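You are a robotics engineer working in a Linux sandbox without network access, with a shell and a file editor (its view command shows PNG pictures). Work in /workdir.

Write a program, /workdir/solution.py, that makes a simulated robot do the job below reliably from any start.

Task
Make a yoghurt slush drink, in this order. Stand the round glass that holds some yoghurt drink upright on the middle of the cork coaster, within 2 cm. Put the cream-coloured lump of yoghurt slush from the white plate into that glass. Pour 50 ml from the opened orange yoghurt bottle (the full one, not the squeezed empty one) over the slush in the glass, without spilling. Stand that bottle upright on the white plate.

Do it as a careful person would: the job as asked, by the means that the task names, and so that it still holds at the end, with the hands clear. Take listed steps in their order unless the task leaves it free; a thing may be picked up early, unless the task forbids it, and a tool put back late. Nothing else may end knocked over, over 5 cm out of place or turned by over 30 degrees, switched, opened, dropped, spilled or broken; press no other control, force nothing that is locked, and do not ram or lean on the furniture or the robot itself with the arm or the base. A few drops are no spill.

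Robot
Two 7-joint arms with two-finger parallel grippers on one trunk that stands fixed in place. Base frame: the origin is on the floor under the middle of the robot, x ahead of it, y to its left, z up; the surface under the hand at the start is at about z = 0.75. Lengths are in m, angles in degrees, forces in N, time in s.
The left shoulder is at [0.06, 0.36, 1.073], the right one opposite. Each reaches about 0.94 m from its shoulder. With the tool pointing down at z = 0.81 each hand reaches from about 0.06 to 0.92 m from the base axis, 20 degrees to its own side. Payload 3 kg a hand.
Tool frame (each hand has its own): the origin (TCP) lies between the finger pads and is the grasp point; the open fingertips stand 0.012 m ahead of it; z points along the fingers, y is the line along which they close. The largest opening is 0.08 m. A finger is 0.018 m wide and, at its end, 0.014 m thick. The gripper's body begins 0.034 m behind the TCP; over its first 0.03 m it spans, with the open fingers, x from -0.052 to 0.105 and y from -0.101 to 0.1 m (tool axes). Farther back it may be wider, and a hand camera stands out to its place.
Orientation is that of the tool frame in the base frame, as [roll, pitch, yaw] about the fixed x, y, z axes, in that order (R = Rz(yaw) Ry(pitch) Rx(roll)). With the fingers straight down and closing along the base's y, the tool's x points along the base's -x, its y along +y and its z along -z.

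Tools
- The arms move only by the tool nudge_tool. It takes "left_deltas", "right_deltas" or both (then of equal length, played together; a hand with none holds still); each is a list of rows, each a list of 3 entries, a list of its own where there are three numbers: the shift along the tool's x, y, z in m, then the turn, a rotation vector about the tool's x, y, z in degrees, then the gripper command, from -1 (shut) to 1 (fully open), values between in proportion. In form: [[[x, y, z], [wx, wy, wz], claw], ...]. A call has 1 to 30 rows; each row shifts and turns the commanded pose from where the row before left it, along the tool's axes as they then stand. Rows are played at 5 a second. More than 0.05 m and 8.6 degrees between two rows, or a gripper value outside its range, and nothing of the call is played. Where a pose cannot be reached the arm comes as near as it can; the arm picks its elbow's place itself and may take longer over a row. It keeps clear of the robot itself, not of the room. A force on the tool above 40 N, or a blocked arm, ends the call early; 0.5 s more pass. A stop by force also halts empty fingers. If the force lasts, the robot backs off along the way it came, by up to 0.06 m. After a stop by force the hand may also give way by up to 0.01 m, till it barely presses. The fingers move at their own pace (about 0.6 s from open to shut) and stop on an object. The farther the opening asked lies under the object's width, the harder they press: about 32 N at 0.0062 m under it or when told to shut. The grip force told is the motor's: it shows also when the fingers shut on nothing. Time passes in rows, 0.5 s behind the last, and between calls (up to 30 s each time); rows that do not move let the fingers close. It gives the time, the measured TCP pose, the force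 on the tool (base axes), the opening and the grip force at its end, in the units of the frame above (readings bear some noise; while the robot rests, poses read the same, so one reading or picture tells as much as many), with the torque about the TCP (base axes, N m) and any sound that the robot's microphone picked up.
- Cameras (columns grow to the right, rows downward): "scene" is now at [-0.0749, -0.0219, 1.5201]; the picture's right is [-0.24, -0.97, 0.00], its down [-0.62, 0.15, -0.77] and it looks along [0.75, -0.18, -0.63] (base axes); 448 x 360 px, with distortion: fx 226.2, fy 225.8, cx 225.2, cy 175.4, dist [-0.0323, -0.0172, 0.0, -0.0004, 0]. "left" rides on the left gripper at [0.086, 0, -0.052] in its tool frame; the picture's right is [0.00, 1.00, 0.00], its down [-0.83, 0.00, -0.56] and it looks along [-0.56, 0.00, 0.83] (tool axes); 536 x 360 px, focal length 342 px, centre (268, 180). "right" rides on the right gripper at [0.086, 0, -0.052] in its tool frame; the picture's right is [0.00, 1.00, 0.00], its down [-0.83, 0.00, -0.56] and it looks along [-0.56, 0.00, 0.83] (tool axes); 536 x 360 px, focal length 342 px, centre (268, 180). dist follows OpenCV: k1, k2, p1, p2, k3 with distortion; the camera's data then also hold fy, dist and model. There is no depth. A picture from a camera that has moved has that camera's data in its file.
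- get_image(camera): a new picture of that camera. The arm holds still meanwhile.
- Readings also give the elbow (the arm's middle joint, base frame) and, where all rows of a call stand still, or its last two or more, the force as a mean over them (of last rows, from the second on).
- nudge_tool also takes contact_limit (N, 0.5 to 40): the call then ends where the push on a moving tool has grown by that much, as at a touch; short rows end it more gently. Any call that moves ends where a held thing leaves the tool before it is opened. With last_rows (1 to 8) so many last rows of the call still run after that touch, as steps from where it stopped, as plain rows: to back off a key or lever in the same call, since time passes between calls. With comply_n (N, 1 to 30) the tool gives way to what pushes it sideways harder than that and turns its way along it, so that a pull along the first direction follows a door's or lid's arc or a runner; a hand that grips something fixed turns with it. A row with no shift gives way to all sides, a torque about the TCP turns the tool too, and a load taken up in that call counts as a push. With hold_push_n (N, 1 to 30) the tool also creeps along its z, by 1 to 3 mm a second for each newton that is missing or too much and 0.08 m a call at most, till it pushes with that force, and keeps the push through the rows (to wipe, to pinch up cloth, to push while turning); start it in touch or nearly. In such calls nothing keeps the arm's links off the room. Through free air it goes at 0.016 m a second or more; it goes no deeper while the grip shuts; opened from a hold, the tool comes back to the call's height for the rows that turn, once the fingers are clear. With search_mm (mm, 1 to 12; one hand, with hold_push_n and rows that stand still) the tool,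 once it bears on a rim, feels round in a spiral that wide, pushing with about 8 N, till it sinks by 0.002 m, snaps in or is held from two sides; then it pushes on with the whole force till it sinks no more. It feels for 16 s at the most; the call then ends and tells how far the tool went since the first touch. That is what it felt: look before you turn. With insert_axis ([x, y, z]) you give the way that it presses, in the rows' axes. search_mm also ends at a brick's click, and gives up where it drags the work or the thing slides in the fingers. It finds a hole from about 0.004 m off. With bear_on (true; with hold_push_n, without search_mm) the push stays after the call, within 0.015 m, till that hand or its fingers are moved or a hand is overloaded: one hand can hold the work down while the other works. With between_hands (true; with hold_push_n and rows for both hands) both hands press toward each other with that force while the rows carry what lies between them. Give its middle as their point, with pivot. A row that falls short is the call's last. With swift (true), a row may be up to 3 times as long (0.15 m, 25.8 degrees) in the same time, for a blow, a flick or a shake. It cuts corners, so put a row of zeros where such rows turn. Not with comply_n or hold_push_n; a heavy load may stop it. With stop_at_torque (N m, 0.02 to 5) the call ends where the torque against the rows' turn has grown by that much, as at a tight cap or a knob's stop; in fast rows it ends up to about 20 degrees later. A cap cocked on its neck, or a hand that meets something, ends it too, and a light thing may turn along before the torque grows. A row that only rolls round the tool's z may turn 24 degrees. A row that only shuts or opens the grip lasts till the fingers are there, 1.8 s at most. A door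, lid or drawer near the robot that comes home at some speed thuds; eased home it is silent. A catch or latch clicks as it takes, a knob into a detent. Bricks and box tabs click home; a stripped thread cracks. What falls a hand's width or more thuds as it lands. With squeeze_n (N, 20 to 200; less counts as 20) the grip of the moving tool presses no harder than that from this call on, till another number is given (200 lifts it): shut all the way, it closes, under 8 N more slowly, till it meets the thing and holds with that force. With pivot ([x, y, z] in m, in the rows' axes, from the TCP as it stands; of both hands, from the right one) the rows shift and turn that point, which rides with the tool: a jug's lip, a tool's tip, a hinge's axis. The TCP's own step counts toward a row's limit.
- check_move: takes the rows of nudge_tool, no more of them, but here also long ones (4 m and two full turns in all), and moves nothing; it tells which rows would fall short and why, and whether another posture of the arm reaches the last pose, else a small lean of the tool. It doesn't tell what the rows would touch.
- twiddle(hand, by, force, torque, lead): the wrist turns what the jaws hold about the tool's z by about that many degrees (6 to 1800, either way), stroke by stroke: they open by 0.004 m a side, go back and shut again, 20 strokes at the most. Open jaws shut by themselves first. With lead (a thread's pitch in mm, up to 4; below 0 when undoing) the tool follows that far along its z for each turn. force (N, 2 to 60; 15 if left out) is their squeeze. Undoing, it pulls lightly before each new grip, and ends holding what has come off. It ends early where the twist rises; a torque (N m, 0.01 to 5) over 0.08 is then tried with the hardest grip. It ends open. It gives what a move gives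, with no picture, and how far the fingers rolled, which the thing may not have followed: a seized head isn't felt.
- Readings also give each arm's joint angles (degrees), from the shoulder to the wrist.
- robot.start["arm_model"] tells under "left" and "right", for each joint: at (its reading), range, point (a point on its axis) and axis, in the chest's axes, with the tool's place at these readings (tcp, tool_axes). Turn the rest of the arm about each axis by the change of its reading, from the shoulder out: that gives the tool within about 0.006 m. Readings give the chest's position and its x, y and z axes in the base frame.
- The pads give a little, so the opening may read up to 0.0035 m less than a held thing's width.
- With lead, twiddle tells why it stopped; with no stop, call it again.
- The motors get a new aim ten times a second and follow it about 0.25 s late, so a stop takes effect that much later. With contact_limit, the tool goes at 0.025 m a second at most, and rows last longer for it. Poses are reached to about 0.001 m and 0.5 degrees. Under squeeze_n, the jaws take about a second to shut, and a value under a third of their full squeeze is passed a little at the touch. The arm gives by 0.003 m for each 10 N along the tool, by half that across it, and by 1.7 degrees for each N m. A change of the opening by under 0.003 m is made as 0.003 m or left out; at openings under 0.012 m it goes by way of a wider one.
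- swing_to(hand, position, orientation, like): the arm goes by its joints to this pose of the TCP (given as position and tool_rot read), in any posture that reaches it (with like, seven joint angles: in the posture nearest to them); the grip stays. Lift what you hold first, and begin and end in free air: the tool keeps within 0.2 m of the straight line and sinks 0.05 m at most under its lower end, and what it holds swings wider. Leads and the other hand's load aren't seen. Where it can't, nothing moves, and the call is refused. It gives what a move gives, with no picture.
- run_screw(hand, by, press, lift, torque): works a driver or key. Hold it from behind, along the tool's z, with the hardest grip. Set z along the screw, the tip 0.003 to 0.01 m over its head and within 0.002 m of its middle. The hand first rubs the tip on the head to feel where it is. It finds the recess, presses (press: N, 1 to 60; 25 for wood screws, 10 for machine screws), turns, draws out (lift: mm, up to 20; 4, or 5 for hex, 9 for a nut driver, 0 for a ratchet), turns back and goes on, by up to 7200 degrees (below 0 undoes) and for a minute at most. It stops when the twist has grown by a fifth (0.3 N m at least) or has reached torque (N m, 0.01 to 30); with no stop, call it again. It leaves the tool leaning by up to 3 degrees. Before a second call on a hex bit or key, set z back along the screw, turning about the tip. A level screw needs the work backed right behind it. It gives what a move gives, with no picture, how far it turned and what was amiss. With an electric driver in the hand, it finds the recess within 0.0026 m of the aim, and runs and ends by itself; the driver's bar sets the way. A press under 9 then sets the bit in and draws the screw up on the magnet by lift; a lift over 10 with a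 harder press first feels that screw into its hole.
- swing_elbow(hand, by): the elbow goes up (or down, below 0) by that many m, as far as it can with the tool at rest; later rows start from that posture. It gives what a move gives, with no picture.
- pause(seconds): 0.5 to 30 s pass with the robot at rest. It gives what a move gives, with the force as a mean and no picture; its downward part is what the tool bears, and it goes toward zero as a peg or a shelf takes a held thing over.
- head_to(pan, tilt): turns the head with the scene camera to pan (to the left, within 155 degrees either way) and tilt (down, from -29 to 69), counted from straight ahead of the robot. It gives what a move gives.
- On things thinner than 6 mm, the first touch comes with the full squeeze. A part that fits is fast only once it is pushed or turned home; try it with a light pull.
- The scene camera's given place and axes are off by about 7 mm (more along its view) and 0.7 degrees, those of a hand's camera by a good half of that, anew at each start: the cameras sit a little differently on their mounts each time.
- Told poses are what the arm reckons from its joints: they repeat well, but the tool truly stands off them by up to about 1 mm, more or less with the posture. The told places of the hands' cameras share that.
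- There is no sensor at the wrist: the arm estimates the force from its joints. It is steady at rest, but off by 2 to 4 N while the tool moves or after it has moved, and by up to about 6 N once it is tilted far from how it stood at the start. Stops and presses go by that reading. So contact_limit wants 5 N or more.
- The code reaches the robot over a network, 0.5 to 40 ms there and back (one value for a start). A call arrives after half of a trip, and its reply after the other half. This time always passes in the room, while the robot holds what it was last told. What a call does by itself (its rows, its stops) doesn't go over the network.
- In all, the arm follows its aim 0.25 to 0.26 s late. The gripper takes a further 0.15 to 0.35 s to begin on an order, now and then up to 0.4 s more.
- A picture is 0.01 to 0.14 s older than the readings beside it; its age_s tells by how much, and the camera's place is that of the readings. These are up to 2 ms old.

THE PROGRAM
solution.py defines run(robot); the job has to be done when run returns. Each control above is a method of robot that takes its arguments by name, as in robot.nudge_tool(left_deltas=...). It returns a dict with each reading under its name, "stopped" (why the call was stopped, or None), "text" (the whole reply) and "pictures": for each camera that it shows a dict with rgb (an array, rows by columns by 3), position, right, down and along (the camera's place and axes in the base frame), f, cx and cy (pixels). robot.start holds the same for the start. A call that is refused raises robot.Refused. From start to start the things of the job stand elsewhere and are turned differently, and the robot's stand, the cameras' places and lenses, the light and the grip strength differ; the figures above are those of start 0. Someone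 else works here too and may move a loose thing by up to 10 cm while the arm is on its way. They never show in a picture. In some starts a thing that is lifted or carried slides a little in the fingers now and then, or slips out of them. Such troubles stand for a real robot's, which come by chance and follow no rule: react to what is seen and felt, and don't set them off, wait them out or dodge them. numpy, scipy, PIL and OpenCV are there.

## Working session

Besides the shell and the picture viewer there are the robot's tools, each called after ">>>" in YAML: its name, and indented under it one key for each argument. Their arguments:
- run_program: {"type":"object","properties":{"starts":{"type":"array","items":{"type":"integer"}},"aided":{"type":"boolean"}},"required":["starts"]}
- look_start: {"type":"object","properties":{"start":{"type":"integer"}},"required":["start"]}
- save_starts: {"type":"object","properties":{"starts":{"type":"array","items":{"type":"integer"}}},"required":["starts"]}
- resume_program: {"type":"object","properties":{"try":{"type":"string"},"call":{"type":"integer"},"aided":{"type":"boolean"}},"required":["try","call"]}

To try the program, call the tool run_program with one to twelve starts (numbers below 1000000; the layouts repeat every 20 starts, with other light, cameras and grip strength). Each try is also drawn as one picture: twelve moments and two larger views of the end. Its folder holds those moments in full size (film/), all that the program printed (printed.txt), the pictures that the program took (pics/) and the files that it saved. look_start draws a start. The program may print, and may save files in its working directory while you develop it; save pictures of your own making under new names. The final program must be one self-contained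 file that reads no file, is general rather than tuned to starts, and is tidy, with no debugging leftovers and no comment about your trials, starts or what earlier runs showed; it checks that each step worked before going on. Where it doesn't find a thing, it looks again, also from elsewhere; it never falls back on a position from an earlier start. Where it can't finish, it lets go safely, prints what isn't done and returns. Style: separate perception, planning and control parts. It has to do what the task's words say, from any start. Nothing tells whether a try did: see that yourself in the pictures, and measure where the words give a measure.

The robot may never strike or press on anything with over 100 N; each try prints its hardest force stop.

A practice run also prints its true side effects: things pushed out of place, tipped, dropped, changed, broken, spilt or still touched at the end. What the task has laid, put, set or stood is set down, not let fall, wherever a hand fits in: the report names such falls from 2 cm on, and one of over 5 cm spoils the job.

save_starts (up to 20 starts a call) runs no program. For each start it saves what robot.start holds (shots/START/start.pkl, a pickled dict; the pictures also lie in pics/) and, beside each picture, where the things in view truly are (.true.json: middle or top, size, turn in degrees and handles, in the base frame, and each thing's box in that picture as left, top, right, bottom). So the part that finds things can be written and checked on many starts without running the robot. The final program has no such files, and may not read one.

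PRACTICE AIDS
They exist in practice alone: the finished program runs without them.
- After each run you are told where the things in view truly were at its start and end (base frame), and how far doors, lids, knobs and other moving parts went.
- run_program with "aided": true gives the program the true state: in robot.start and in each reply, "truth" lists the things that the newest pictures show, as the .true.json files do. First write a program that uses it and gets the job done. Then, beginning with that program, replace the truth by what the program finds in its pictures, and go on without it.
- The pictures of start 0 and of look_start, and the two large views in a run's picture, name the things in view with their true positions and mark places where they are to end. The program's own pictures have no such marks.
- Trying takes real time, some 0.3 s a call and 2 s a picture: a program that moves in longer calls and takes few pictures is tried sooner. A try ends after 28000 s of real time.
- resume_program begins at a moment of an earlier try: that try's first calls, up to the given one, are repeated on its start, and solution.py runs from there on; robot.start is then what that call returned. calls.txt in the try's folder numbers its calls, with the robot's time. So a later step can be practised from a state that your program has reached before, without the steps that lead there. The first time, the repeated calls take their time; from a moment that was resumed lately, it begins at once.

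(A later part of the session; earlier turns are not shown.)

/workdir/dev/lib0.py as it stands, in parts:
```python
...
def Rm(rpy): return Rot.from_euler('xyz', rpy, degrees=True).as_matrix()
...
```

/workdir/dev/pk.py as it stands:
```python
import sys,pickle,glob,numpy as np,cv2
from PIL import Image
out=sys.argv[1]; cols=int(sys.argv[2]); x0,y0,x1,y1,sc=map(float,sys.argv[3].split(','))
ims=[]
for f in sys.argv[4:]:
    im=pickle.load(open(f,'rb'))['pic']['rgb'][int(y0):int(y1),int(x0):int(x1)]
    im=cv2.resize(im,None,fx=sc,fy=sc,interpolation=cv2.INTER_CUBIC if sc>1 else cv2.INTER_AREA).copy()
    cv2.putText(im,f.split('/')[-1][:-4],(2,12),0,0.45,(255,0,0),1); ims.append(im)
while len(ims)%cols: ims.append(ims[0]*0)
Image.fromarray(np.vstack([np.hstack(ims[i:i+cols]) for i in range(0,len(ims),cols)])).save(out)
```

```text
   ##MOVED lump of yoghurt slush [0.462 0.02  0.907] [0.473 0.1   0.907] 0 76.9 [0.4732, 0.0995, 0.9118] 0.0576
##OFFSET [-0.00256917  0.00154899]
go right [0.4707 0.1008 0.864 ] err [-0.4  1.   0.4] 0.2 F [1.0, 0.1, 1.0] T [-0.07, -0.09, 0.13] w 0.0576 t 80.4 [37.2, 28.4, 11.6, 112.2, -8.5, 40.2, 54.1] []
   ##MOVED lump of yoghurt slush [0.473 0.099 0.907] [0.47  0.102 0.859] 0 80.4 [0.4703, 0.1018, 0.8644] 0.0576
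   TRUTH {'name': 'round glass', 'centre': [0.473, 0.1, 0.802], 'size': [0.081, 0.08, 0.092], 'yaw': -90.0, 'tilt': 1, 'foot_top_z': [0.755, 0.849]}
   TRUTH {'name': 'lump of yoghurt slush', 'centre': [0.47, 0.102, 0.859], 'size': [0.059, 0.058, 0.042], 'yaw': -90.0, 'tilt': 0, 'foot_top_z': [0.838, 0.88]}
go right [0.4704 0.1014 0.8639] err [0.1 0.  0. ] 0.22 F [0.7, 0.5, 1.5] T [-0.08, -0.07, 0.1] w 0.0796 t 82.6 [37.1, 28.5, 11.6, 112.2, -8.5, 40.2, 54.1] []
   ##MOVED lump of yoghurt slush [0.47  0.102 0.859] [0.471 0.1   0.783] 5 82.6 [0.4705, 0.1014, 0.8639] 0.0796
go right [0.4705 0.1014 0.9339] err [-0.3  0.6 -0.1] 0.32 F [0.2, 1.2, -1.7] T [-0.13, -0.15, 0.13] w 0.0796 t 83.5 [36.2, 21.5, 13.0, 111.3, -6.3, 47.9, 52.2] []
   ##MOVED lump of yoghurt slush [0.471 0.1   0.783] [0.479 0.101 0.782] 3 83.5 [0.4702, 0.102, 0.9338] 0.0796
   ##MOVED lump of yoghurt slush [0.479 0.101 0.782] [0.475 0.101 0.782] 3 84.6 [0.4703, 0.102, 0.9338] 0.0796
   TRUTH {'name': 'round glass', 'centre': [0.474, 0.099, 0.802], 'size': [0.081, 0.08, 0.092], 'yaw': -90.0, 'tilt': 0, 'foot_top_z': [0.756, 0.848]}
   TRUTH {'name': 'lump of yoghurt slush', 'centre': [0.475, 0.101, 0.782], 'size': [0.059, 0.058, 0.042], 'yaw': -64.0, 'tilt': 3, 'foot_top_z': [0.76, 0.805]}

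start 13: the program ran to its end; ended at 83 s after 95 calls; force stops 0; side effects: none; picture: runs/006_start13/film.png
truly, at the start (base frame, m): round glass middle [0.802, -0.109, 0.796], turned -90.0 degrees; coaster middle [0.557, 0.023, 0.753], turned 174.0 degrees; lump of yoghurt slush middle [0.44, -0.18, 0.777], turned -90.0 degrees; opened yoghurt bottle middle [0.695, 0.401, 0.799], turned -83.0 degrees; side plate middle [0.44, -0.18, 0.76], turned -90.0 degrees; syrup pump middle [0.868, 0.245, 0.959], slid to -0.0 (shut 0.0, open 0.013); lid middle [0.685, 0.5, 0.981], turned -78.0 degrees; green ice cream ball middle [0.581, -0.338, 0.779], turned -50.0 degrees; green ice cream ball middle [0.618, -0.338, 0.779], turned -90.0 degrees; blue ice cream ball middle [0.563, -0.37, 0.779], turned -10.0 degrees; blue ice cream ball middle [0.637, -0.371, 0.779], turned -130.0 degrees; frother lid middle [0.86, 0.41, 0.898], turned -90.0 degrees; green ice cream ball middle [0.6, -0.345, 0.767], turned 70.0 degrees; small bowl middle [0.6, -0.37, 0.773], turned -90.0 degrees; green ice cream ball middle [0.618, -0.402, 0.779], turned -170.0 degrees; blue ice cream ball middle [0.58, -0.358, 0.767], turned 110.0 degrees
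truly, at the end (base frame, m): round glass middle [0.558, 0.021, 0.802], turned -90.0 degrees; coaster middle [0.557, 0.023, 0.753], turned 174.0 degrees; lump of yoghurt slush middle [0.557, 0.021, 0.782], turned -104.0 degrees; opened yoghurt bottle middle [0.695, 0.401, 0.799], turned -83.0 degrees; side plate middle [0.44, -0.18, 0.76], turned -90.0 degrees; crumpled foil lid middle [0.701, 0.132, 0.753], turned -38.0 degrees; foil lid of the white yoghurt bottle middle [0.829, 0.01, 0.846]; white yoghurt bottle middle [0.826, 0.009, 0.799], turned 110.0 degrees; mug middle [0.52, 0.295, 0.797], turned 110.0 degrees; dark blue yoghurt bottle middle [0.856, -0.048, 0.799], turned 99.0 degrees; foil lid of the frosted yoghurt bottle middle [0.889, -0.001, 0.846]; frosted yoghurt bottle middle [0.886, -0.001, 0.799], turned 100.0 degrees; lid middle [0.685, 0.5, 0.981], turned -78.0 degrees; paper straw middle [0.495, 0.53, 0.858], turned 145.0 degrees; paper straw middle [0.522, 0.481, 0.858], turned -84.0 degrees; paper straw middle [0.502, 0.536, 0.858], turned 134.0 degrees
truly, parts that move: syrup pump slides from 0 (shut) to 13 (open) mm: -0 at the start, -0 to -0 on the way, -0 at the end
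.0576 t 70.5 [19.4, -5.4, 6.1, 152.4, 1.1, 32.5, 24.3] []
   ##MOVED lump of yoghurt slush [ 0.439 -0.18   0.836] [ 0.439 -0.18   0.906] 0 70.5 [0.4394, -0.1801, 0.9114] 0.0576
go right [ 0.478  -0.1131  0.9119] err [ 0.4 -0.1  0.3] 0.24 F [1.6, 0.3, -1.0] T [-0.1, 0.21, -0.05] w 0.0576 t 72.8 [21.7, 4.3, 8.8, 139.9, -1.4, 35.8, 31.4] []
   ##MOVED lump of yoghurt slush [ 0.439 -0.18   0.906] [ 0.478 -0.113  0.906] 0 72.8 [0.4784, -0.1132, 0.9122] 0.0576
go right [ 0.5164 -0.0461  0.9119] err [-0.3 -0.1 -0.6] 0.17 F [-1.4, -1.3, -2.1] T [0.15, -0.13, -0.01] w 0.0576 t 74.2 [24.6, 14.1, 10.0, 126.2, -4.0, 39.9, 37.2] []
   ##MOVED lump of yoghurt slush [ 0.478 -0.113  0.906] [ 0.516 -0.046  0.905] 0 74.2 [0.5161, -0.0462, 0.9113] 0.0576
go right [0.556  0.023  0.9119] err [ 0.1  0.1 -0.6] 0.42 F [-0.1, -1.2, -2.1] T [0.24, -0.04, -0.04] w 0.0576 t 75.5 [28.1, 24.9, 10.3, 109.4, -5.7, 46.6, 41.2] []
   ##MOVED lump of yoghurt slush [ 0.516 -0.046  0.905] [0.556 0.023 0.905] 1 75.5 [0.5561, 0.0231, 0.9113] 0.0576
##OFFSET [ 0.00236625 -0.00184415]
go right [0.5594 0.0214 0.864 ] err [ 0.3 -0.9  0.8] 0.42 F [-1.5, -0.8, -1.6] T [0.17, -0.1, 0.16] w 0.0576 t 79.1 [28.2, 29.5, 9.5, 110.1, -6.7, 40.6, 41.5] []
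   ##MOVED lump of yoghurt slush [0.555 0.023 0.905] [0.559 0.021 0.859] 0 79.1 [0.5597, 0.0205, 0.8648] 0.0576
   TRUTH {'name': 'round glass', 'centre': [0.557, 0.023, 0.802], 'size': [0.081, 0.08, 0.092], 'yaw': -90.0, 'tilt': 0, 'foot_top_z': [0.756, 0.849]}
   TRUTH {'name': 'lump of yoghurt slush', 'centre': [0.559, 0.021, 0.859], 'size': [0.059, 0.058, 0.042], 'yaw': -90.0, 'tilt': 0, 'foot_top_z': [0.838, 0.88]}
go right [0.5597 0.0205 0.865 ] err [0.  0.1 0. ] 0.17 F [-0.3, 0.2, -1.1] T [-0.04, 0.06, 0.17] w 0.0796 t 81.5 [28.5, 29.6, 9.3, 109.8, -7.1, 41.1, 41.9] []
   ##MOVED lump of yoghurt slush [0.559 0.021 0.859] [0.558 0.028 0.782] 5 81.5 [0.5597, 0.0206, 0.865] 0.0796
go right [0.5597 0.0206 0.935 ] err [0.1 0.7 0. ] 0.22 F [0.7, -0.7, -1.2] T [0.06, 0.2, -0.13] w 0.0796 t 82.4 [27.9, 22.9, 10.3, 108.5, -5.4, 49.1, 40.8] []
   ##MOVED lump of yoghurt slush [0.558 0.028 0.782] [0.559 0.017 0.782] 2 82.4 [0.5598, 0.0213, 0.935] 0.0796
   TRUTH {'name': 'round glass', 'centre': [0.558, 0.021, 0.802], 'size': [0.081, 0.08, 0.092], 'yaw': -90.0, 'tilt': 0, 'foot_top_z': [0.756, 0.848]}
   TRUTH {'name': 'lump of yoghurt slush', 'centre': [0.558, 0.02, 0.782], 'size': [0.059, 0.058, 0.042], 'yaw': -104.0, 'tilt': 1, 'foot_top_z': [0.761, 0.804]}

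start 17: the program ran to its end; ended at 88 s after 95 calls; force stops 0; side effects: none; picture: runs/006_start17/film.png
truly, at the start (base frame, m): round glass middle [0.852, -0.209, 0.796], turned -90.0 degrees; coaster middle [0.382, -0.084, 0.753], turned -61.0 degrees; lump of yoghurt slush middle [0.49, -0.28, 0.777], turned -90.0 degrees; opened yoghurt bottle middle [0.706, 0.15, 0.799], turned 74.0 degrees; side plate middle [0.49, -0.28, 0.76], turned -90.0 degrees; syrup pump middle [0.918, 0.145, 0.959], slid to -0.0 (shut 0.0, open 0.013); lid middle [0.735, 0.4, 0.981], turned -78.0 degrees; mug middle [0.57, 0.195, 0.797], turned 110.0 degrees; tall glass middle [0.59, 0.3, 0.825], turned -90.0 degrees; crumpled foil lid middle [0.751, 0.032, 0.753], turned -38.0 degrees; frother lid middle [0.91, 0.31, 0.898], turned -90.0 degrees; paper straw middle [0.572, 0.381, 0.858], turned -84.0 degrees; milk carton middle [0.735, 0.4, 0.866], turned -78.0 degrees; paper straw middle [0.597, 0.399, 0.858], turned -26.0 degrees; vanilla syrup bottle middle [0.935, 0.145, 0.838], turned -90.0 degrees; paper straw middle [0.6, 0.407, 0.858], turned -14.0 degrees
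truly, at the end (base frame, m): round glass middle [0.382, -0.085, 0.802], turned -90.0 degrees; coaster middle [0.382, -0.084, 0.753], turned -61.0 degrees; lump of yoghurt slush middle [0.381, -0.089, 0.782], turned -88.0 degrees; opened yoghurt bottle middle [0.706, 0.15, 0.799], turned 74.0 degrees; side plate middle [0.49, -0.28, 0.76], turned -90.0 degrees; mug middle [0.57, 0.195, 0.797], turned 110.0 degrees; paper straw middle [0.545, 0.43, 0.858], turned 145.0 degrees; paper straw middle [0.552, 0.436, 0.858], turned 134.0 degrees; paper straw middle [0.572, 0.381, 0.858], turned -84.0 degrees; paper straw middle [0.592, 0.432, 0.858], turned 48.0 degrees; paper straw middle [0.585, 0.385, 0.858], turned -50.0 degrees; paper straw middle [0.598, 0.421, 0.858], turned 15.0 degrees; paper straw middle [0.592, 0.391, 0.858], turned -37.0 degrees; paper straw middle [0.597, 0.399, 0.858], turned -26.0 degrees; paper straw middle [0.6, 0.407, 0.858], turned -14.0 degrees; lid middle [0.735, 0.4, 0.981], turned -78.0 degrees
truly, parts that move: syrup pump slides from 0 (shut) to 13 (open) mm: -0 at the start, -0 to -0 on the way, -0 at the end
28   0.912] err [ 0.3 -0.1 -0.5] 0.22 F [-0.6, -0.6, -3.3] T [0.06, -0.19, -0.03] w 0.0577 t 75.3 [7.4, -2.6, 3.2, 148.9, 0.0, 33.7, 10.7] []
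   ##MOVED lump of yoghurt slush [ 0.49  -0.28   0.837] [ 0.49  -0.28   0.906] 0 75.3 [0.4903, -0.2801, 0.9115] 0.0577
go right [ 0.4547 -0.2153  0.9121] err [-0.7 -0.6 -0.5] 0.36 F [-0.4, -1.8, -0.3] T [0.28, -0.1, -0.07] w 0.0577 t 77.7 [11.9, -5.4, 8.4, 152.2, 1.2, 33.2, 19.0] []
   ##MOVED lump of yoghurt slush [ 0.49  -0.28   0.907] [ 0.454 -0.216  0.906] 0 77.7 [0.454, -0.2159, 0.9116] 0.0577
go right [ 0.4194 -0.1506  0.9121] err [0.3 0.3 0.1] 0.47 F [-1.4, -0.4, -1.2] T [0.2, -0.29, -0.11] w 0.0577 t 79.0 [16.7, -6.1, 13.9, 152.7, 3.3, 33.4, 27.4] []
   ##MOVED lump of yoghurt slush [ 0.454 -0.216  0.906] [ 0.42  -0.15   0.907] 1 79.0 [0.4197, -0.1503, 0.9122] 0.0577
go right [ 0.383  -0.084   0.9121] err [0.7 0.1 0. ] 0.46 F [-0.4, -1.4, -0.9] T [0.12, -0.17, -0.09] w 0.0577 t 80.3 [21.0, -4.8, 19.9, 151.1, 2.6, 33.5, 39.0] []
   ##MOVED lump of yoghurt slush [ 0.42  -0.15   0.907] [ 0.383 -0.084  0.907] 0 80.3 [0.3837, -0.0839, 0.9121] 0.0577
##OFFSET [ 0.00297555 -0.00038219]
go right [ 0.3859 -0.0843  0.864 ] err [-0.4  0.5  0. ] 0.28 F [-1.6, 0.6, -0.8] T [0.02, -0.29, -0.03] w 0.0577 t 83.9 [20.4, 3.6, 19.5, 151.4, -3.2, 25.3, 42.5] []
   ##MOVED lump of yoghurt slush [ 0.384 -0.084  0.907] [ 0.385 -0.084  0.859] 0 83.9 [0.3855, -0.0838, 0.864] 0.0577
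   TRUTH {'name': 'round glass', 'centre': [0.383, -0.084, 0.802], 'size': [0.081, 0.08, 0.092], 'yaw': -90.0, 'tilt': 0, 'foot_top_z': [0.756, 0.848]}
   TRUTH {'name': 'lump of yoghurt slush', 'centre': [0.385, -0.084, 0.859], 'size': [0.059, 0.058, 0.042], 'yaw': -90.0, 'tilt': 0, 'foot_top_z': [0.838, 0.88]}
go right [ 0.3855 -0.0839  0.8641] err [0. 0. 0.] 0.37 F [-1.9, 1.4, 0.2] T [-0.03, -0.31, -0.05] w 0.0795 t 86.2 [20.3, 3.5, 19.6, 151.6, -2.4, 24.8, 41.8] []
   ##MOVED lump of yoghurt slush [ 0.385 -0.084  0.859] [ 0.379 -0.086  0.783] 0 86.2 [0.3855, -0.0839, 0.8641] 0.0795
go right [ 0.3855 -0.0839  0.9341] err [0.3 0.2 0.2] 0.46 F [-1.7, 1.3, -0.8] T [-0.13, -0.26, -0.09] w 0.0795 t 87.1 [20.7, -7.8, 20.0, 150.1, 4.7, 37.5, 37.2] []
   TRUTH {'name': 'round glass', 'centre': [0.382, -0.085, 0.802], 'size': [0.081, 0.08, 0.092], 'yaw': -90.0, 'tilt': 0, 'foot_top_z': [0.756, 0.848]}
   TRUTH {'name': 'lump of yoghurt slush', 'centre': [0.381, -0.088, 0.782], 'size': [0.059, 0.058, 0.042], 'yaw': -88.0, 'tilt': 4, 'foot_top_z': [0.758, 0.806]}

start 18: the program ran to its end; ended at 85 s after 95 calls; force stops 0; side effects: none; picture: runs/006_start18/film.png
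truly, at the start (base frame, m): round glass middle [0.802, -0.009, 0.796], turned -90.0 degrees; coaster middle [0.296, 0.117, 0.753], turned 84.0 degrees; lump of yoghurt slush middle [0.44, -0.08, 0.777], turned -90.0 degrees; opened yoghurt bottle middle [0.519, 0.135, 0.799], turned -91.0 degrees; side plate middle [0.44, -0.08, 0.76], turned -90.0 degrees; mug middle [0.52, 0.395, 0.797], turned 110.0 degrees; syrup pump middle [0.868, 0.345, 0.959], slid to -0.0 (shut 0.0, open 0.013); lid middle [0.685, 0.6, 0.981], turned -78.0 degrees; tall glass middle [0.54, 0.5, 0.825], turned -90.0 degrees; crumpled foil lid middle [0.701, 0.232, 0.753], turned -38.0 degrees; green ice cream ball middle [0.581, -0.238, 0.779], turned -50.0 degrees; green ice cream ball middle [0.618, -0.238, 0.779], turned -90.0 degrees; blue ice cream ball middle [0.563, -0.27, 0.779], turned -10.0 degrees; paper straw middle [0.548, 0.621, 0.858], turned 15.0 degrees; blue ice cream ball middle [0.637, -0.271, 0.779], turned -130.0 degrees; milk carton middle [0.685, 0.6, 0.866], turned -78.0 degrees
truly, at the end (base frame, m): round glass middle [0.296, 0.119, 0.802], turned -90.0 degrees; coaster middle [0.295, 0.118, 0.753], turned 84.0 degrees; lump of yoghurt slush middle [0.295, 0.117, 0.782], turned -42.0 degrees; opened yoghurt bottle middle [0.519, 0.135, 0.799], turned -91.0 degrees; side plate middle [0.44, -0.08, 0.76], turned -90.0 degrees; mug middle [0.52, 0.395, 0.797], turned 110.0 degrees; paper straw middle [0.522, 0.581, 0.858], turned -84.0 degrees; lid middle [0.685, 0.6, 0.981], turned -78.0 degrees; paper straw middle [0.535, 0.585, 0.858], turned -50.0 degrees; paper straw middle [0.542, 0.591, 0.858], turned -37.0 degrees; paper straw middle [0.547, 0.599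, 0.858], turned -26.0 degrees; paper straw middle [0.55, 0.607, 0.858], turned -14.0 degrees; paper straw middle [0.548, 0.621, 0.858], turned 15.0 degrees; paper straw middle [0.542, 0.632, 0.858], turned 48.0 degrees; tall glass middle [0.54, 0.5, 0.825], turned -90.0 degrees; pint glass middle [0.519, 0.611, 0.825], turned -90.0 degrees
truly, parts that move: syrup pump slides from 0 (shut) to 13 (open) mm: -0 at the start, -0 to -0 on the way, -0 at the end
, 0.36, -0.12] w 0.0578 t 71.2 [30.7, 2.3, 5.6, 142.5, -0.1, 35.1, 36.4] []
   ##MOVED lump of yoghurt slush [ 0.44  -0.08   0.838] [ 0.44  -0.08   0.908] 0 71.2 [0.44, -0.0797, 0.9121] 0.0578
go right [ 0.3927 -0.0148  0.912 ] err [ 0.9  0.6 -0.4] 0.14 F [0.0, -1.1, -0.7] T [0.19, 0.08, -0.34] w 0.0578 t 73.7 [35.7, 3.6, 10.3, 141.0, -0.9, 35.3, 46.6] []
   ##MOVED lump of yoghurt slush [ 0.44  -0.08   0.908] [ 0.394 -0.014  0.907] 0 73.7 [0.3936, -0.0142, 0.9116] 0.0578
go right [0.3456 0.0501 0.912 ] err [-0.5 -0.1  0.8] 0.32 F [1.3, -1.1, -0.9] T [0.34, 0.27, -0.38] w 0.0578 t 75.2 [40.7, 6.4, 14.4, 137.0, -3.0, 37.0, 57.4] []
   ##MOVED lump of yoghurt slush [ 0.394 -0.014  0.907] [0.346 0.05  0.908] 0 75.2 [0.3451, 0.05, 0.9128] 0.0578
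go right [0.297 0.117 0.912] err [ 0.7 -0.3 -0.5] 0.17 F [-0.2, -0.3, -0.8] T [0.17, 0.07, -0.12] w 0.0578 t 76.8 [46.0, 11.4, 17.4, 130.6, -5.2, 38.6, 67.3] []
   ##MOVED lump of yoghurt slush [0.346 0.05  0.908] [0.298 0.116 0.907] 0 76.8 [0.2977, 0.1167, 0.9115] 0.0578
##OFFSET [ 0.00246749 -0.00170632]
go right [0.2993 0.1159 0.864 ] err [-0.4  0.5  0.7] 0.17 F [1.7, 0.4, -0.3] T [-0.03, 0.17, -0.3] w 0.0578 t 80.3 [46.8, 17.4, 16.0, 130.9, -8.5, 32.5, 69.4] []
   ##MOVED lump of yoghurt slush [0.298 0.116 0.907] [0.299 0.116 0.86 ] 0 80.3 [0.2989, 0.1164, 0.8647] 0.0578
   TRUTH {'name': 'round glass', 'centre': [0.297, 0.117, 0.802], 'size': [0.081, 0.08, 0.092], 'yaw': -90.0, 'tilt': 0, 'foot_top_z': [0.756, 0.848]}
   TRUTH {'name': 'lump of yoghurt slush', 'centre': [0.299, 0.116, 0.86], 'size': [0.059, 0.058, 0.042], 'yaw': -90.0, 'tilt': 0, 'foot_top_z': [0.839, 0.881]}
go right [0.2991 0.1163 0.8648] err [0.  0.  0.1] 0.17 F [1.7, 0.5, 0.3] T [-0.01, 0.16, -0.29] w 0.0799 t 82.5 [46.8, 17.3, 16.0, 130.9, -8.5, 32.6, 69.4] []
   ##MOVED lump of yoghurt slush [0.299 0.116 0.86 ] [0.29  0.123 0.782] 5 82.5 [0.2991, 0.1163, 0.8649] 0.0799
go right [0.2991 0.1163 0.9349] err [ 0.3 -0.4  0.3] 0.32 F [1.0, 0.0, 0.1] T [0.08, 0.12, -0.3] w 0.0799 t 83.5 [45.6, 8.8, 17.8, 129.7, -4.2, 42.2, 66.5] []
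   ##MOVED lump of yoghurt slush [0.29  0.123 0.782] [0.295 0.114 0.782] 2 83.5 [0.2994, 0.1159, 0.9352] 0.0799
   TRUTH {'name': 'round glass', 'centre': [0.296, 0.119, 0.802], 'size': [0.081, 0.08, 0.092], 'yaw': -90.0, 'tilt': 0, 'foot_top_z': [0.756, 0.848]}
   TRUTH {'name': 'lump of yoghurt slush', 'centre': [0.294, 0.117, 0.782], 'size': [0.059, 0.058, 0.042], 'yaw': -42.0, 'tilt': 3, 'foot_top_z': [0.76, 0.805]}
```

```bash
cd /workdir; python3 - <<'E'
import re,glob,numpy as np
for d in sorted(glob.glob('runs/006_*')):
    for l in open(d+'/printed.txt'):
        if 'STOPPED' in l and 'changed by as much' not in l: print(d,l[:200])
        if '##MOVED' in l:
            v=[np.array([float(x) for x in re.split('[ ,]+',s.strip())]) for s in re.findall(r'\[([^\]]*)\]',l)]
            w=float(l.split()[-1]); name=l.split('[')[0][11:]
            off=v[1]-v[2]
            if w>0.078:
                if not('lump' in name and v[1][2]<0.79 and v[1][2]>0.7795): print(d,l.strip())
            elif np.linalg.norm(off[:2])>0.003 or abs(off[2]-(-0.033 if 'glass' in name else -0.005))>0.002: print(d,l.strip())
E
cat > dev/sweep.py <<'E'
import sys;sys.path.insert(0,'/workdir/dev')
from cam import *
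import glob,time
from PIL import Image
TABLE=0.75
def homog(p,z,x0,y0,res):
    K=np.array([[p['f'],0,p['cx']-.5],[0,p['f'],p['cy']-.5],[0,0,1]]); Rm=np.array([p['right'],p['down'],p['along']])
    return K@Rm@np.array([[0,res,x0-p['position'][0]],[res,0,y0-p['position'][1]],[0,0,z-p['position'][2]]])
def sweep(pics,x0=0.25,x1=1.0,y0=-0.6,y1=0.8,res=0.0025,thr=0.7):
    size=(int((y1-y0)/res),int((x1-x0)/res))
    feats=[]
    for p in pics:
        g=np.log(cv2.GaussianBlur(p['rgb'].astype(np.float32).mean(2),(0,0),0.9)+12)
        gx=cv2.Sobel(g,cv2.CV_32F,1,0)/8;gy=cv2.Sobel(g,cv2.CV_32F,0,1)/8
        e=np.sqrt(cv2.GaussianBlur(gx*gx+gy*gy,(0,0),2.0)+0.008**2)
        m=np.ones_like(g); m[280:,:150]=0; m[280:,385:]=0
        feats.append(np.dstack([gx/e*m,gy/e*m,m]))
    zs=np.arange(0.0,0.33,0.003); vol=[]
    for z in zs:
        S=np.zeros((size[1],size[0],3),np.float32);Q=np.zeros((size[1],size[0]),np.float32)
        for p,f in zip(pics,feats):
            w=cv2.warpPerspective(f,homog(p,TABLE+z,x0,y0,res),size,flags=cv2.INTER_LINEAR|cv2.WARP_INVERSE_MAP)
            S+=w;Q+=w[...,0]**2+w[...,1]**2
        n=S[...,2]
        c=(S[...,0]**2+S[...,1]**2-Q)/np.maximum(n*(n-1),1)
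        c=cv2.blur(c,(5,5)); n=cv2.erode(n,np.ones((5,5)))
        vol.append(np.where(n>2.9,c-0.5/np.maximum(n,1),0))
    return zs,np.array(vol)
if __name__=='__main__':
    out=[]
    for d in sys.argv[1:]:
        H=0
        for side in 'LR':
            pics=[pickle.load(open(f,'rb'))['pic'] for f in sorted(glob.glob(f'runs/{d}/p*_sv{side}.pkl'))]
            t=time.time(); zs,vol=sweep(pics); print(time.time()-t)
            np.save(f'/tmp/vol_{d}_{side}.npy',vol.astype(np.float16))
            H=np.maximum(H,np.where(vol>0.45,zs[:,None,None]+0.01,0).max(0))
        im=cv2.applyColorMap(np.clip(H/0.3*255,0,255).astype(np.uint8),cv2.COLORMAP_TURBO)[::-1,::-1,::-1]
        out.append(cv2.resize(im,None,fx=1.4,fy=1.4,interpolation=0))
    Image.fromarray(np.vstack([np.hstack(out[i:i+2]) for i in range(0,len(out),2)])).save('pics/a.png')
E
python3 dev/sweep.py 006_start13 006_start6 006_start2 006_start17; python3 dev/pk.py pics/b.png 3 0,0,536,360,0.8 runs/006_start13/p{01,05,09,10,13,17}_sv*.pkl
```

```text
runs/006_start13 ##MOVED round glass [ 0.801 -0.11   0.921] [ 0.721 -0.066  0.919] 0 39.5 [0.7212, -0.0656, 0.9544] 0.0707
runs/006_start13 ##MOVED round glass [ 0.721 -0.066  0.919] [ 0.64  -0.022  0.918] 0 41.0 [0.6404, -0.022, 0.9534] 0.0707
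runs/006_start13 ##MOVED round glass [ 0.64  -0.022  0.918] [0.556 0.023 0.918] 0 42.6 [0.557, 0.0233, 0.9536] 0.0707
runs/006_start13 ##MOVED round glass [0.556 0.023 0.918] [0.557 0.023 0.861] 0 44.8 [0.5576, 0.0231, 0.8971] 0.0707
runs/006_start13 ##MOVED round glass [0.557 0.023 0.862] [0.557 0.023 0.822] 0 46.8 [0.558, 0.0232, 0.8573] 0.0707
runs/006_start13 ##MOVED round glass [0.557 0.023 0.822] [0.557 0.024 0.802] 0 50.3 [0.5574, 0.0237, 0.838] 0.0707
runs/006_start17 ##MOVED round glass [ 0.541 -0.126  0.92 ] [ 0.381 -0.084  0.915] 1 47.8 [0.382, -0.0839, 0.9543] 0.0697
runs/006_start17 ##MOVED round glass [ 0.381 -0.084  0.915] [ 0.381 -0.084  0.862] 1 50.0 [0.3824, -0.0838, 0.9011] 0.0697
runs/006_start17 ##MOVED round glass [ 0.381 -0.084  0.862] [ 0.383 -0.084  0.822] 1 52.1 [0.3837, -0.084, 0.8608] 0.0697
runs/006_start17 ##MOVED round glass [ 0.383 -0.084  0.822] [ 0.383 -0.084  0.802] 1 55.5 [0.3844, -0.0842, 0.8414] 0.0697
runs/006_start2 ##MOVED round glass [ 0.801 -0.159  0.856] [ 0.801 -0.159  0.914] 1 37.3 [0.8018, -0.1588, 0.9536] 0.0696
runs/006_start2 ##MOVED round glass [ 0.801 -0.159  0.914] [ 0.723 -0.077  0.913] 1 40.8 [0.7236, -0.0773, 0.9524] 0.0696
runs/006_start2 ##MOVED round glass [ 0.723 -0.077  0.913] [0.645 0.005 0.914] 1 42.5 [0.6456, 0.0052, 0.9531] 0.0696
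runs/006_start2 ##MOVED round glass [0.645 0.005 0.914] [0.564 0.09  0.914] 1 44.4 [0.5657, 0.09, 0.9537] 0.0696
runs/006_start2 ##MOVED round glass [0.565 0.09  0.915] [0.565 0.091 0.862] 0 46.5 [0.5657, 0.0901, 0.9014] 0.0696
runs/006_start2 ##MOVED round glass [0.565 0.091 0.861] [0.565 0.09  0.823] 1 49.2 [0.5656, 0.0898, 0.8629] 0.0696
runs/006_start2 ##MOVED round glass [0.564 0.09  0.824] [0.564 0.089 0.802] 1 52.7 [0.565, 0.0892, 0.8418] 0.0696
3.096320867538452
2.211427688598633
2.300396680831909
2.2724549770355225
1.9820444583892822
2.0312631130218506
2.3891844749450684
2.11417293548584
```

View /workdir/pics/a.png

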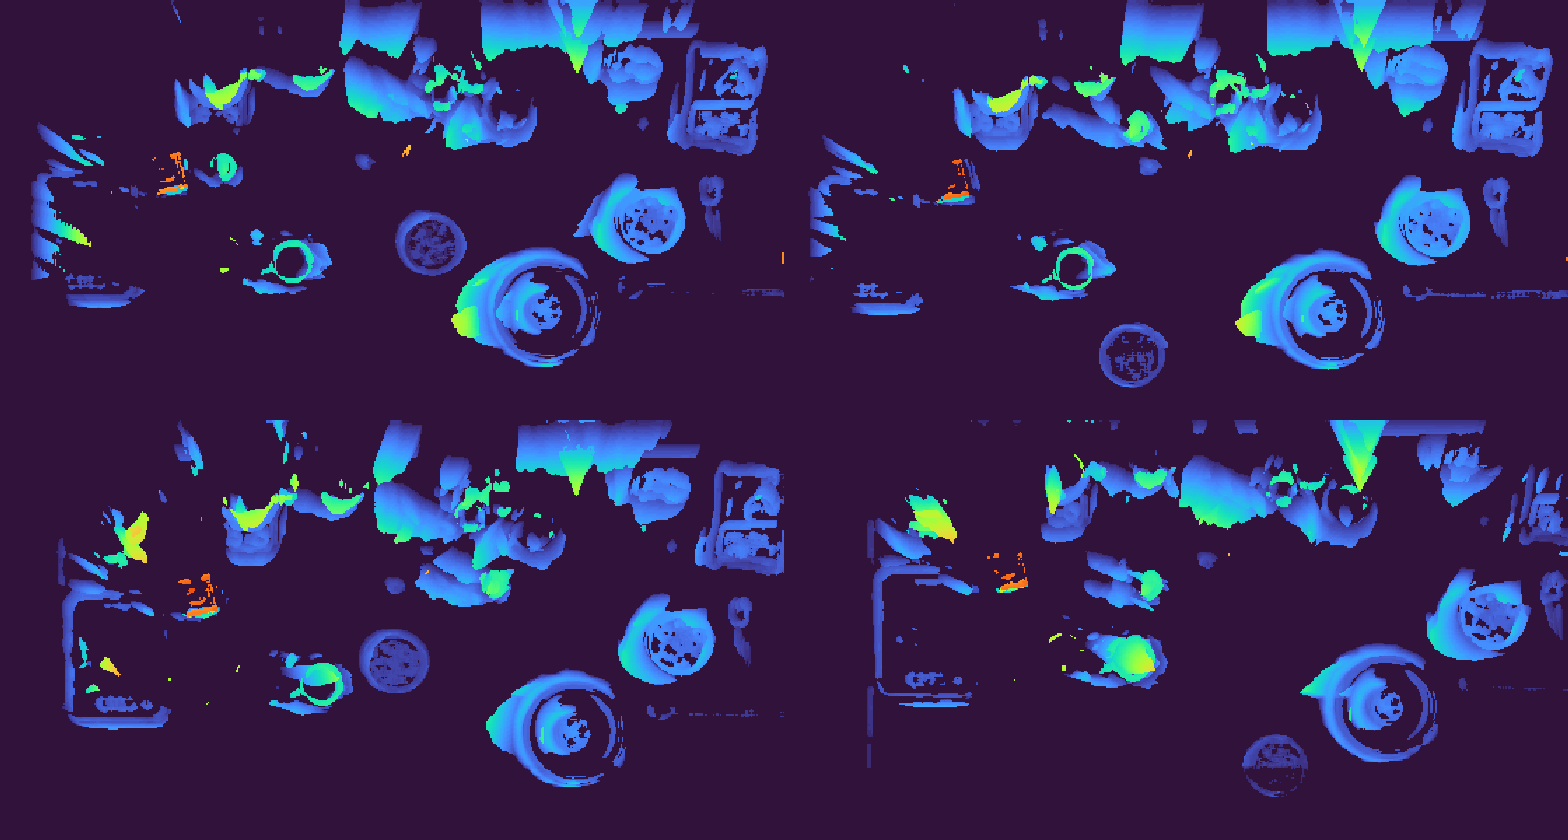

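View /workdir/pics/b.png

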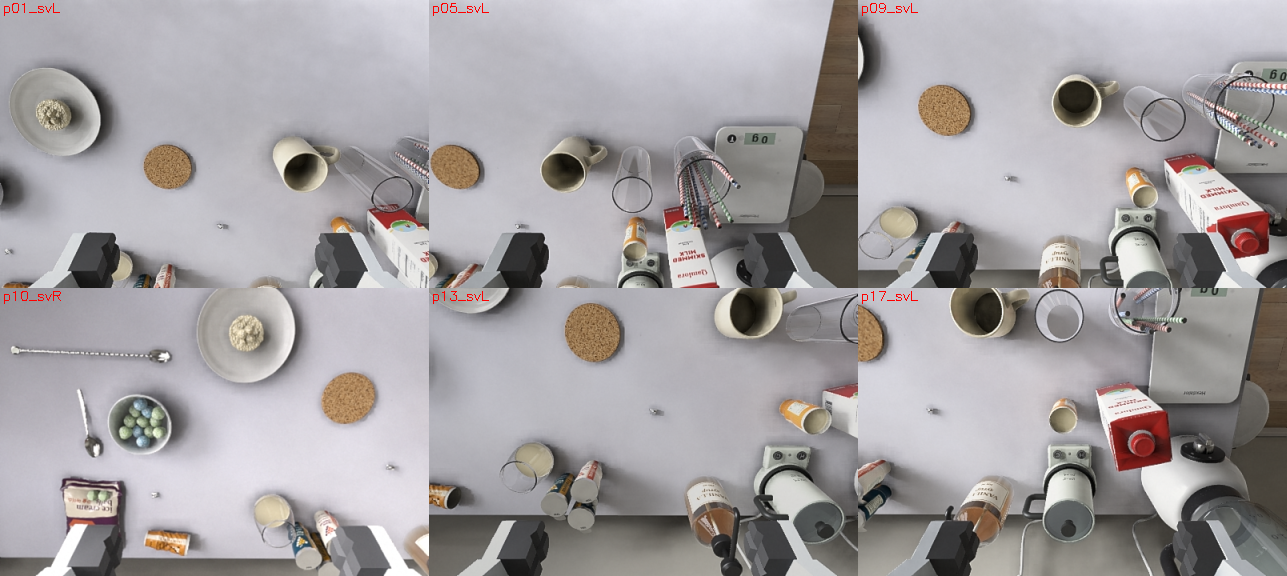

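```bash
cd /workdir; cat > dev/sweep2.py <<'E'
import sys;sys.path.insert(0,'/workdir/dev')
from cam import *
import glob,time
from PIL import Image
TABLE=0.75
def plane_h(p,z):
    K=np.array([[p['f'],0,p['cx']-.5],[0,p['f'],p['cy']-.5],[0,0,1]]); Rm=np.array([p['right'],p['down'],p['along']])
    return K@Rm@np.array([[1,0,-p['position'][0]],[0,1,-p['position'][1]],[0,0,z-p['position'][2]]])
def band(p):
    g=np.log(p['rgb'].astype(np.float32).mean(2)+15)
    b=cv2.GaussianBlur(g,(0,0),0.8)-cv2.GaussianBlur(g,(0,0),2.5)
    b[275:,:160]=0;b[275:,375:]=0
    return b
def stereo(ref,others,win=(7,7),thr=0.75):
    a=band(ref); aa=cv2.blur(a*a,win); bs=[band(p) for p in others]
    floor=np.percentile(aa[:270],30)*2
    best=np.full(a.shape,-1,np.float32); H=np.zeros(a.shape,np.float32)
    top=ref['position'][2]-TABLE
    base=max(np.linalg.norm(p['position']-ref['position']) for p in others)
    zs=top-1/np.arange(1/(top+0.03),1/(top-0.32),0.7/(ref['f']*base))
    for z in zs:
        inv=np.linalg.inv(plane_h(ref,TABLE+z)); sc=[]
        for p,b in zip(others,bs):
            w=cv2.warpPerspective(b,plane_h(p,TABLE+z)@inv,a.shape[::-1],flags=cv2.INTER_LINEAR|cv2.WARP_INVERSE_MAP)
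            sc.append(2*cv2.blur(a*w,win)/(aa+cv2.blur(w*w,win)+2*floor))
        s=np.minimum(*sc) if len(sc)==2 else np.sort(sc,0)[1]
        m=s>best; best[m]=s[m];H[m]=z
    ok=(best>thr)&(a*a>aa*0.5)
    v,u=np.nonzero(ok); h=H[ok]
    d=ref['along']+np.outer((u+.5-ref['cx'])/ref['f'],ref['right'])+np.outer((v+.5-ref['cy'])/ref['f'],ref['down'])
    return ref['position']+d*((TABLE+h-ref['position'][2])/d[:,2])[:,None]
def draw(P,res=0.002):
    im=np.zeros((int(0.8/res),int(1.4/res)))
    i=((1.05-P[:,0])/res).astype(int);j=((0.8-P[:,1])/res).astype(int);ok=(i>=0)&(i<im.shape[0])&(j>=0)&(j<im.shape[1])
    np.maximum.at(im,(i[ok],j[ok]),P[ok,2]-TABLE+0.015)
    im=cv2.dilate(im,np.ones((2,2)))
    return cv2.applyColorMap(np.clip(im/0.3*255,0,255).astype(np.uint8),cv2.COLORMAP_TURBO)[:,:,::-1]
if __name__=='__main__':
    from scipy.spatial import cKDTree
    out=[]
    for d in sys.argv[1:]:
        P=[]
        t=time.time()
        for side in 'LR':
            pics=[pickle.load(open(f,'rb'))['pic'] for f in sorted(glob.glob(f'runs/{d}/p*_sv{side}.pkl'))]
            for r,o in((4,(3,1)),(4,(5,7)),(7,(8,4)),(7,(6,4)),(3,(4,8)),(8,(3,7))):
                Q=stereo(pics[r],[pics[k] for k in o],thr=0.7)
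                n=cKDTree(Q).query_ball_point(Q,0.007,return_length=True)
                P.append(Q[n>=8])
        print(time.time()-t)
        out.append(draw(np.vstack(P)))
    Image.fromarray(np.vstack([np.hstack(out[i:i+2]) for i in range(0,len(out),2)])).save('pics/a.png')
E
python3 dev/sweep2.py 006_start13 006_start6 006_start2 006_start17
```

```text
9.944589614868164
9.698264837265015
10.170497179031372
9.688509941101074
```

View /workdir/pics/a.png

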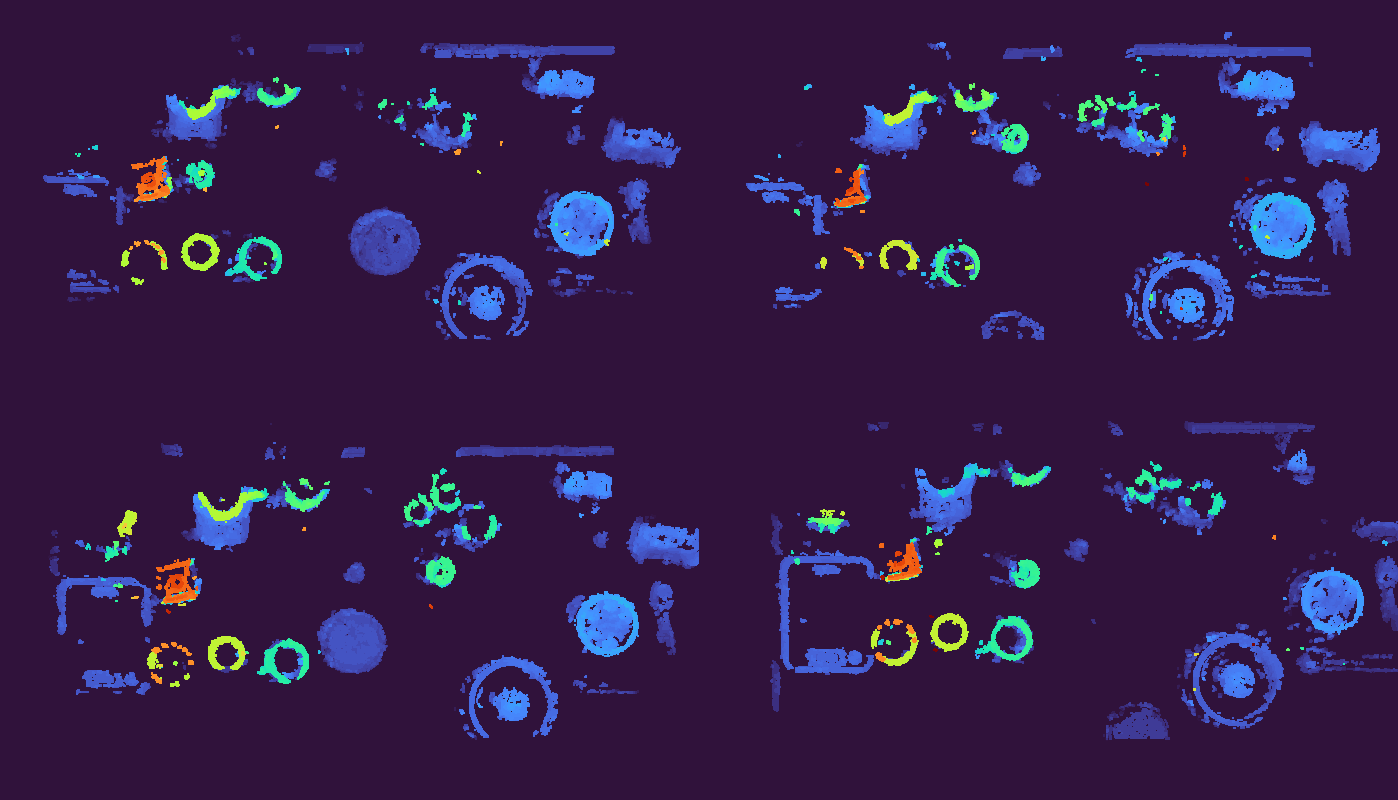

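```bash
cd /workdir; cat > dev/f1.py <<'E'
import sys;sys.path.insert(0,'/workdir/dev')
from cam import *
import glob
from PIL import Image
rows=[]
for d,side in (('006_start13','R'),('006_start6','L')):
    pics=[pickle.load(open(f,'rb'))['pic'] for f in sorted(glob.glob(f'runs/{d}/p*_sv{side}.pkl'))]
    m=np.median([p['rgb'] for p in pics],0).astype(np.uint8)
    r=[]
    for x0 in (20,375):
        im=cv2.resize(m[275:360,x0:x0+140],None,fx=5.5,fy=5.5,interpolation=cv2.INTER_CUBIC)
        im=(255*(im/255.)**0.7).astype(np.uint8)
        for x in range(0,140,10):
            cv2.putText(im,str(x0+x),(int(x*5.5),12),0,0.4,(255,0,0),1); cv2.line(im,(int(x*5.5),0),(int(x*5.5),25),(255,0,0))
        for y in range(5,85,10):
            cv2.putText(im,str(275+y),(0,int(y*5.5)),0,0.4,(255,0,0),1); cv2.line(im,(0,int(y*5.5)),(35,int(y*5.5)),(255,0,0))
        r.append(im)
    rows.append(np.hstack(r))
Image.fromarray(np.vstack(rows)).save('pics/a.png')
E
python3 dev/f1.py
```

```text
(no output)
```

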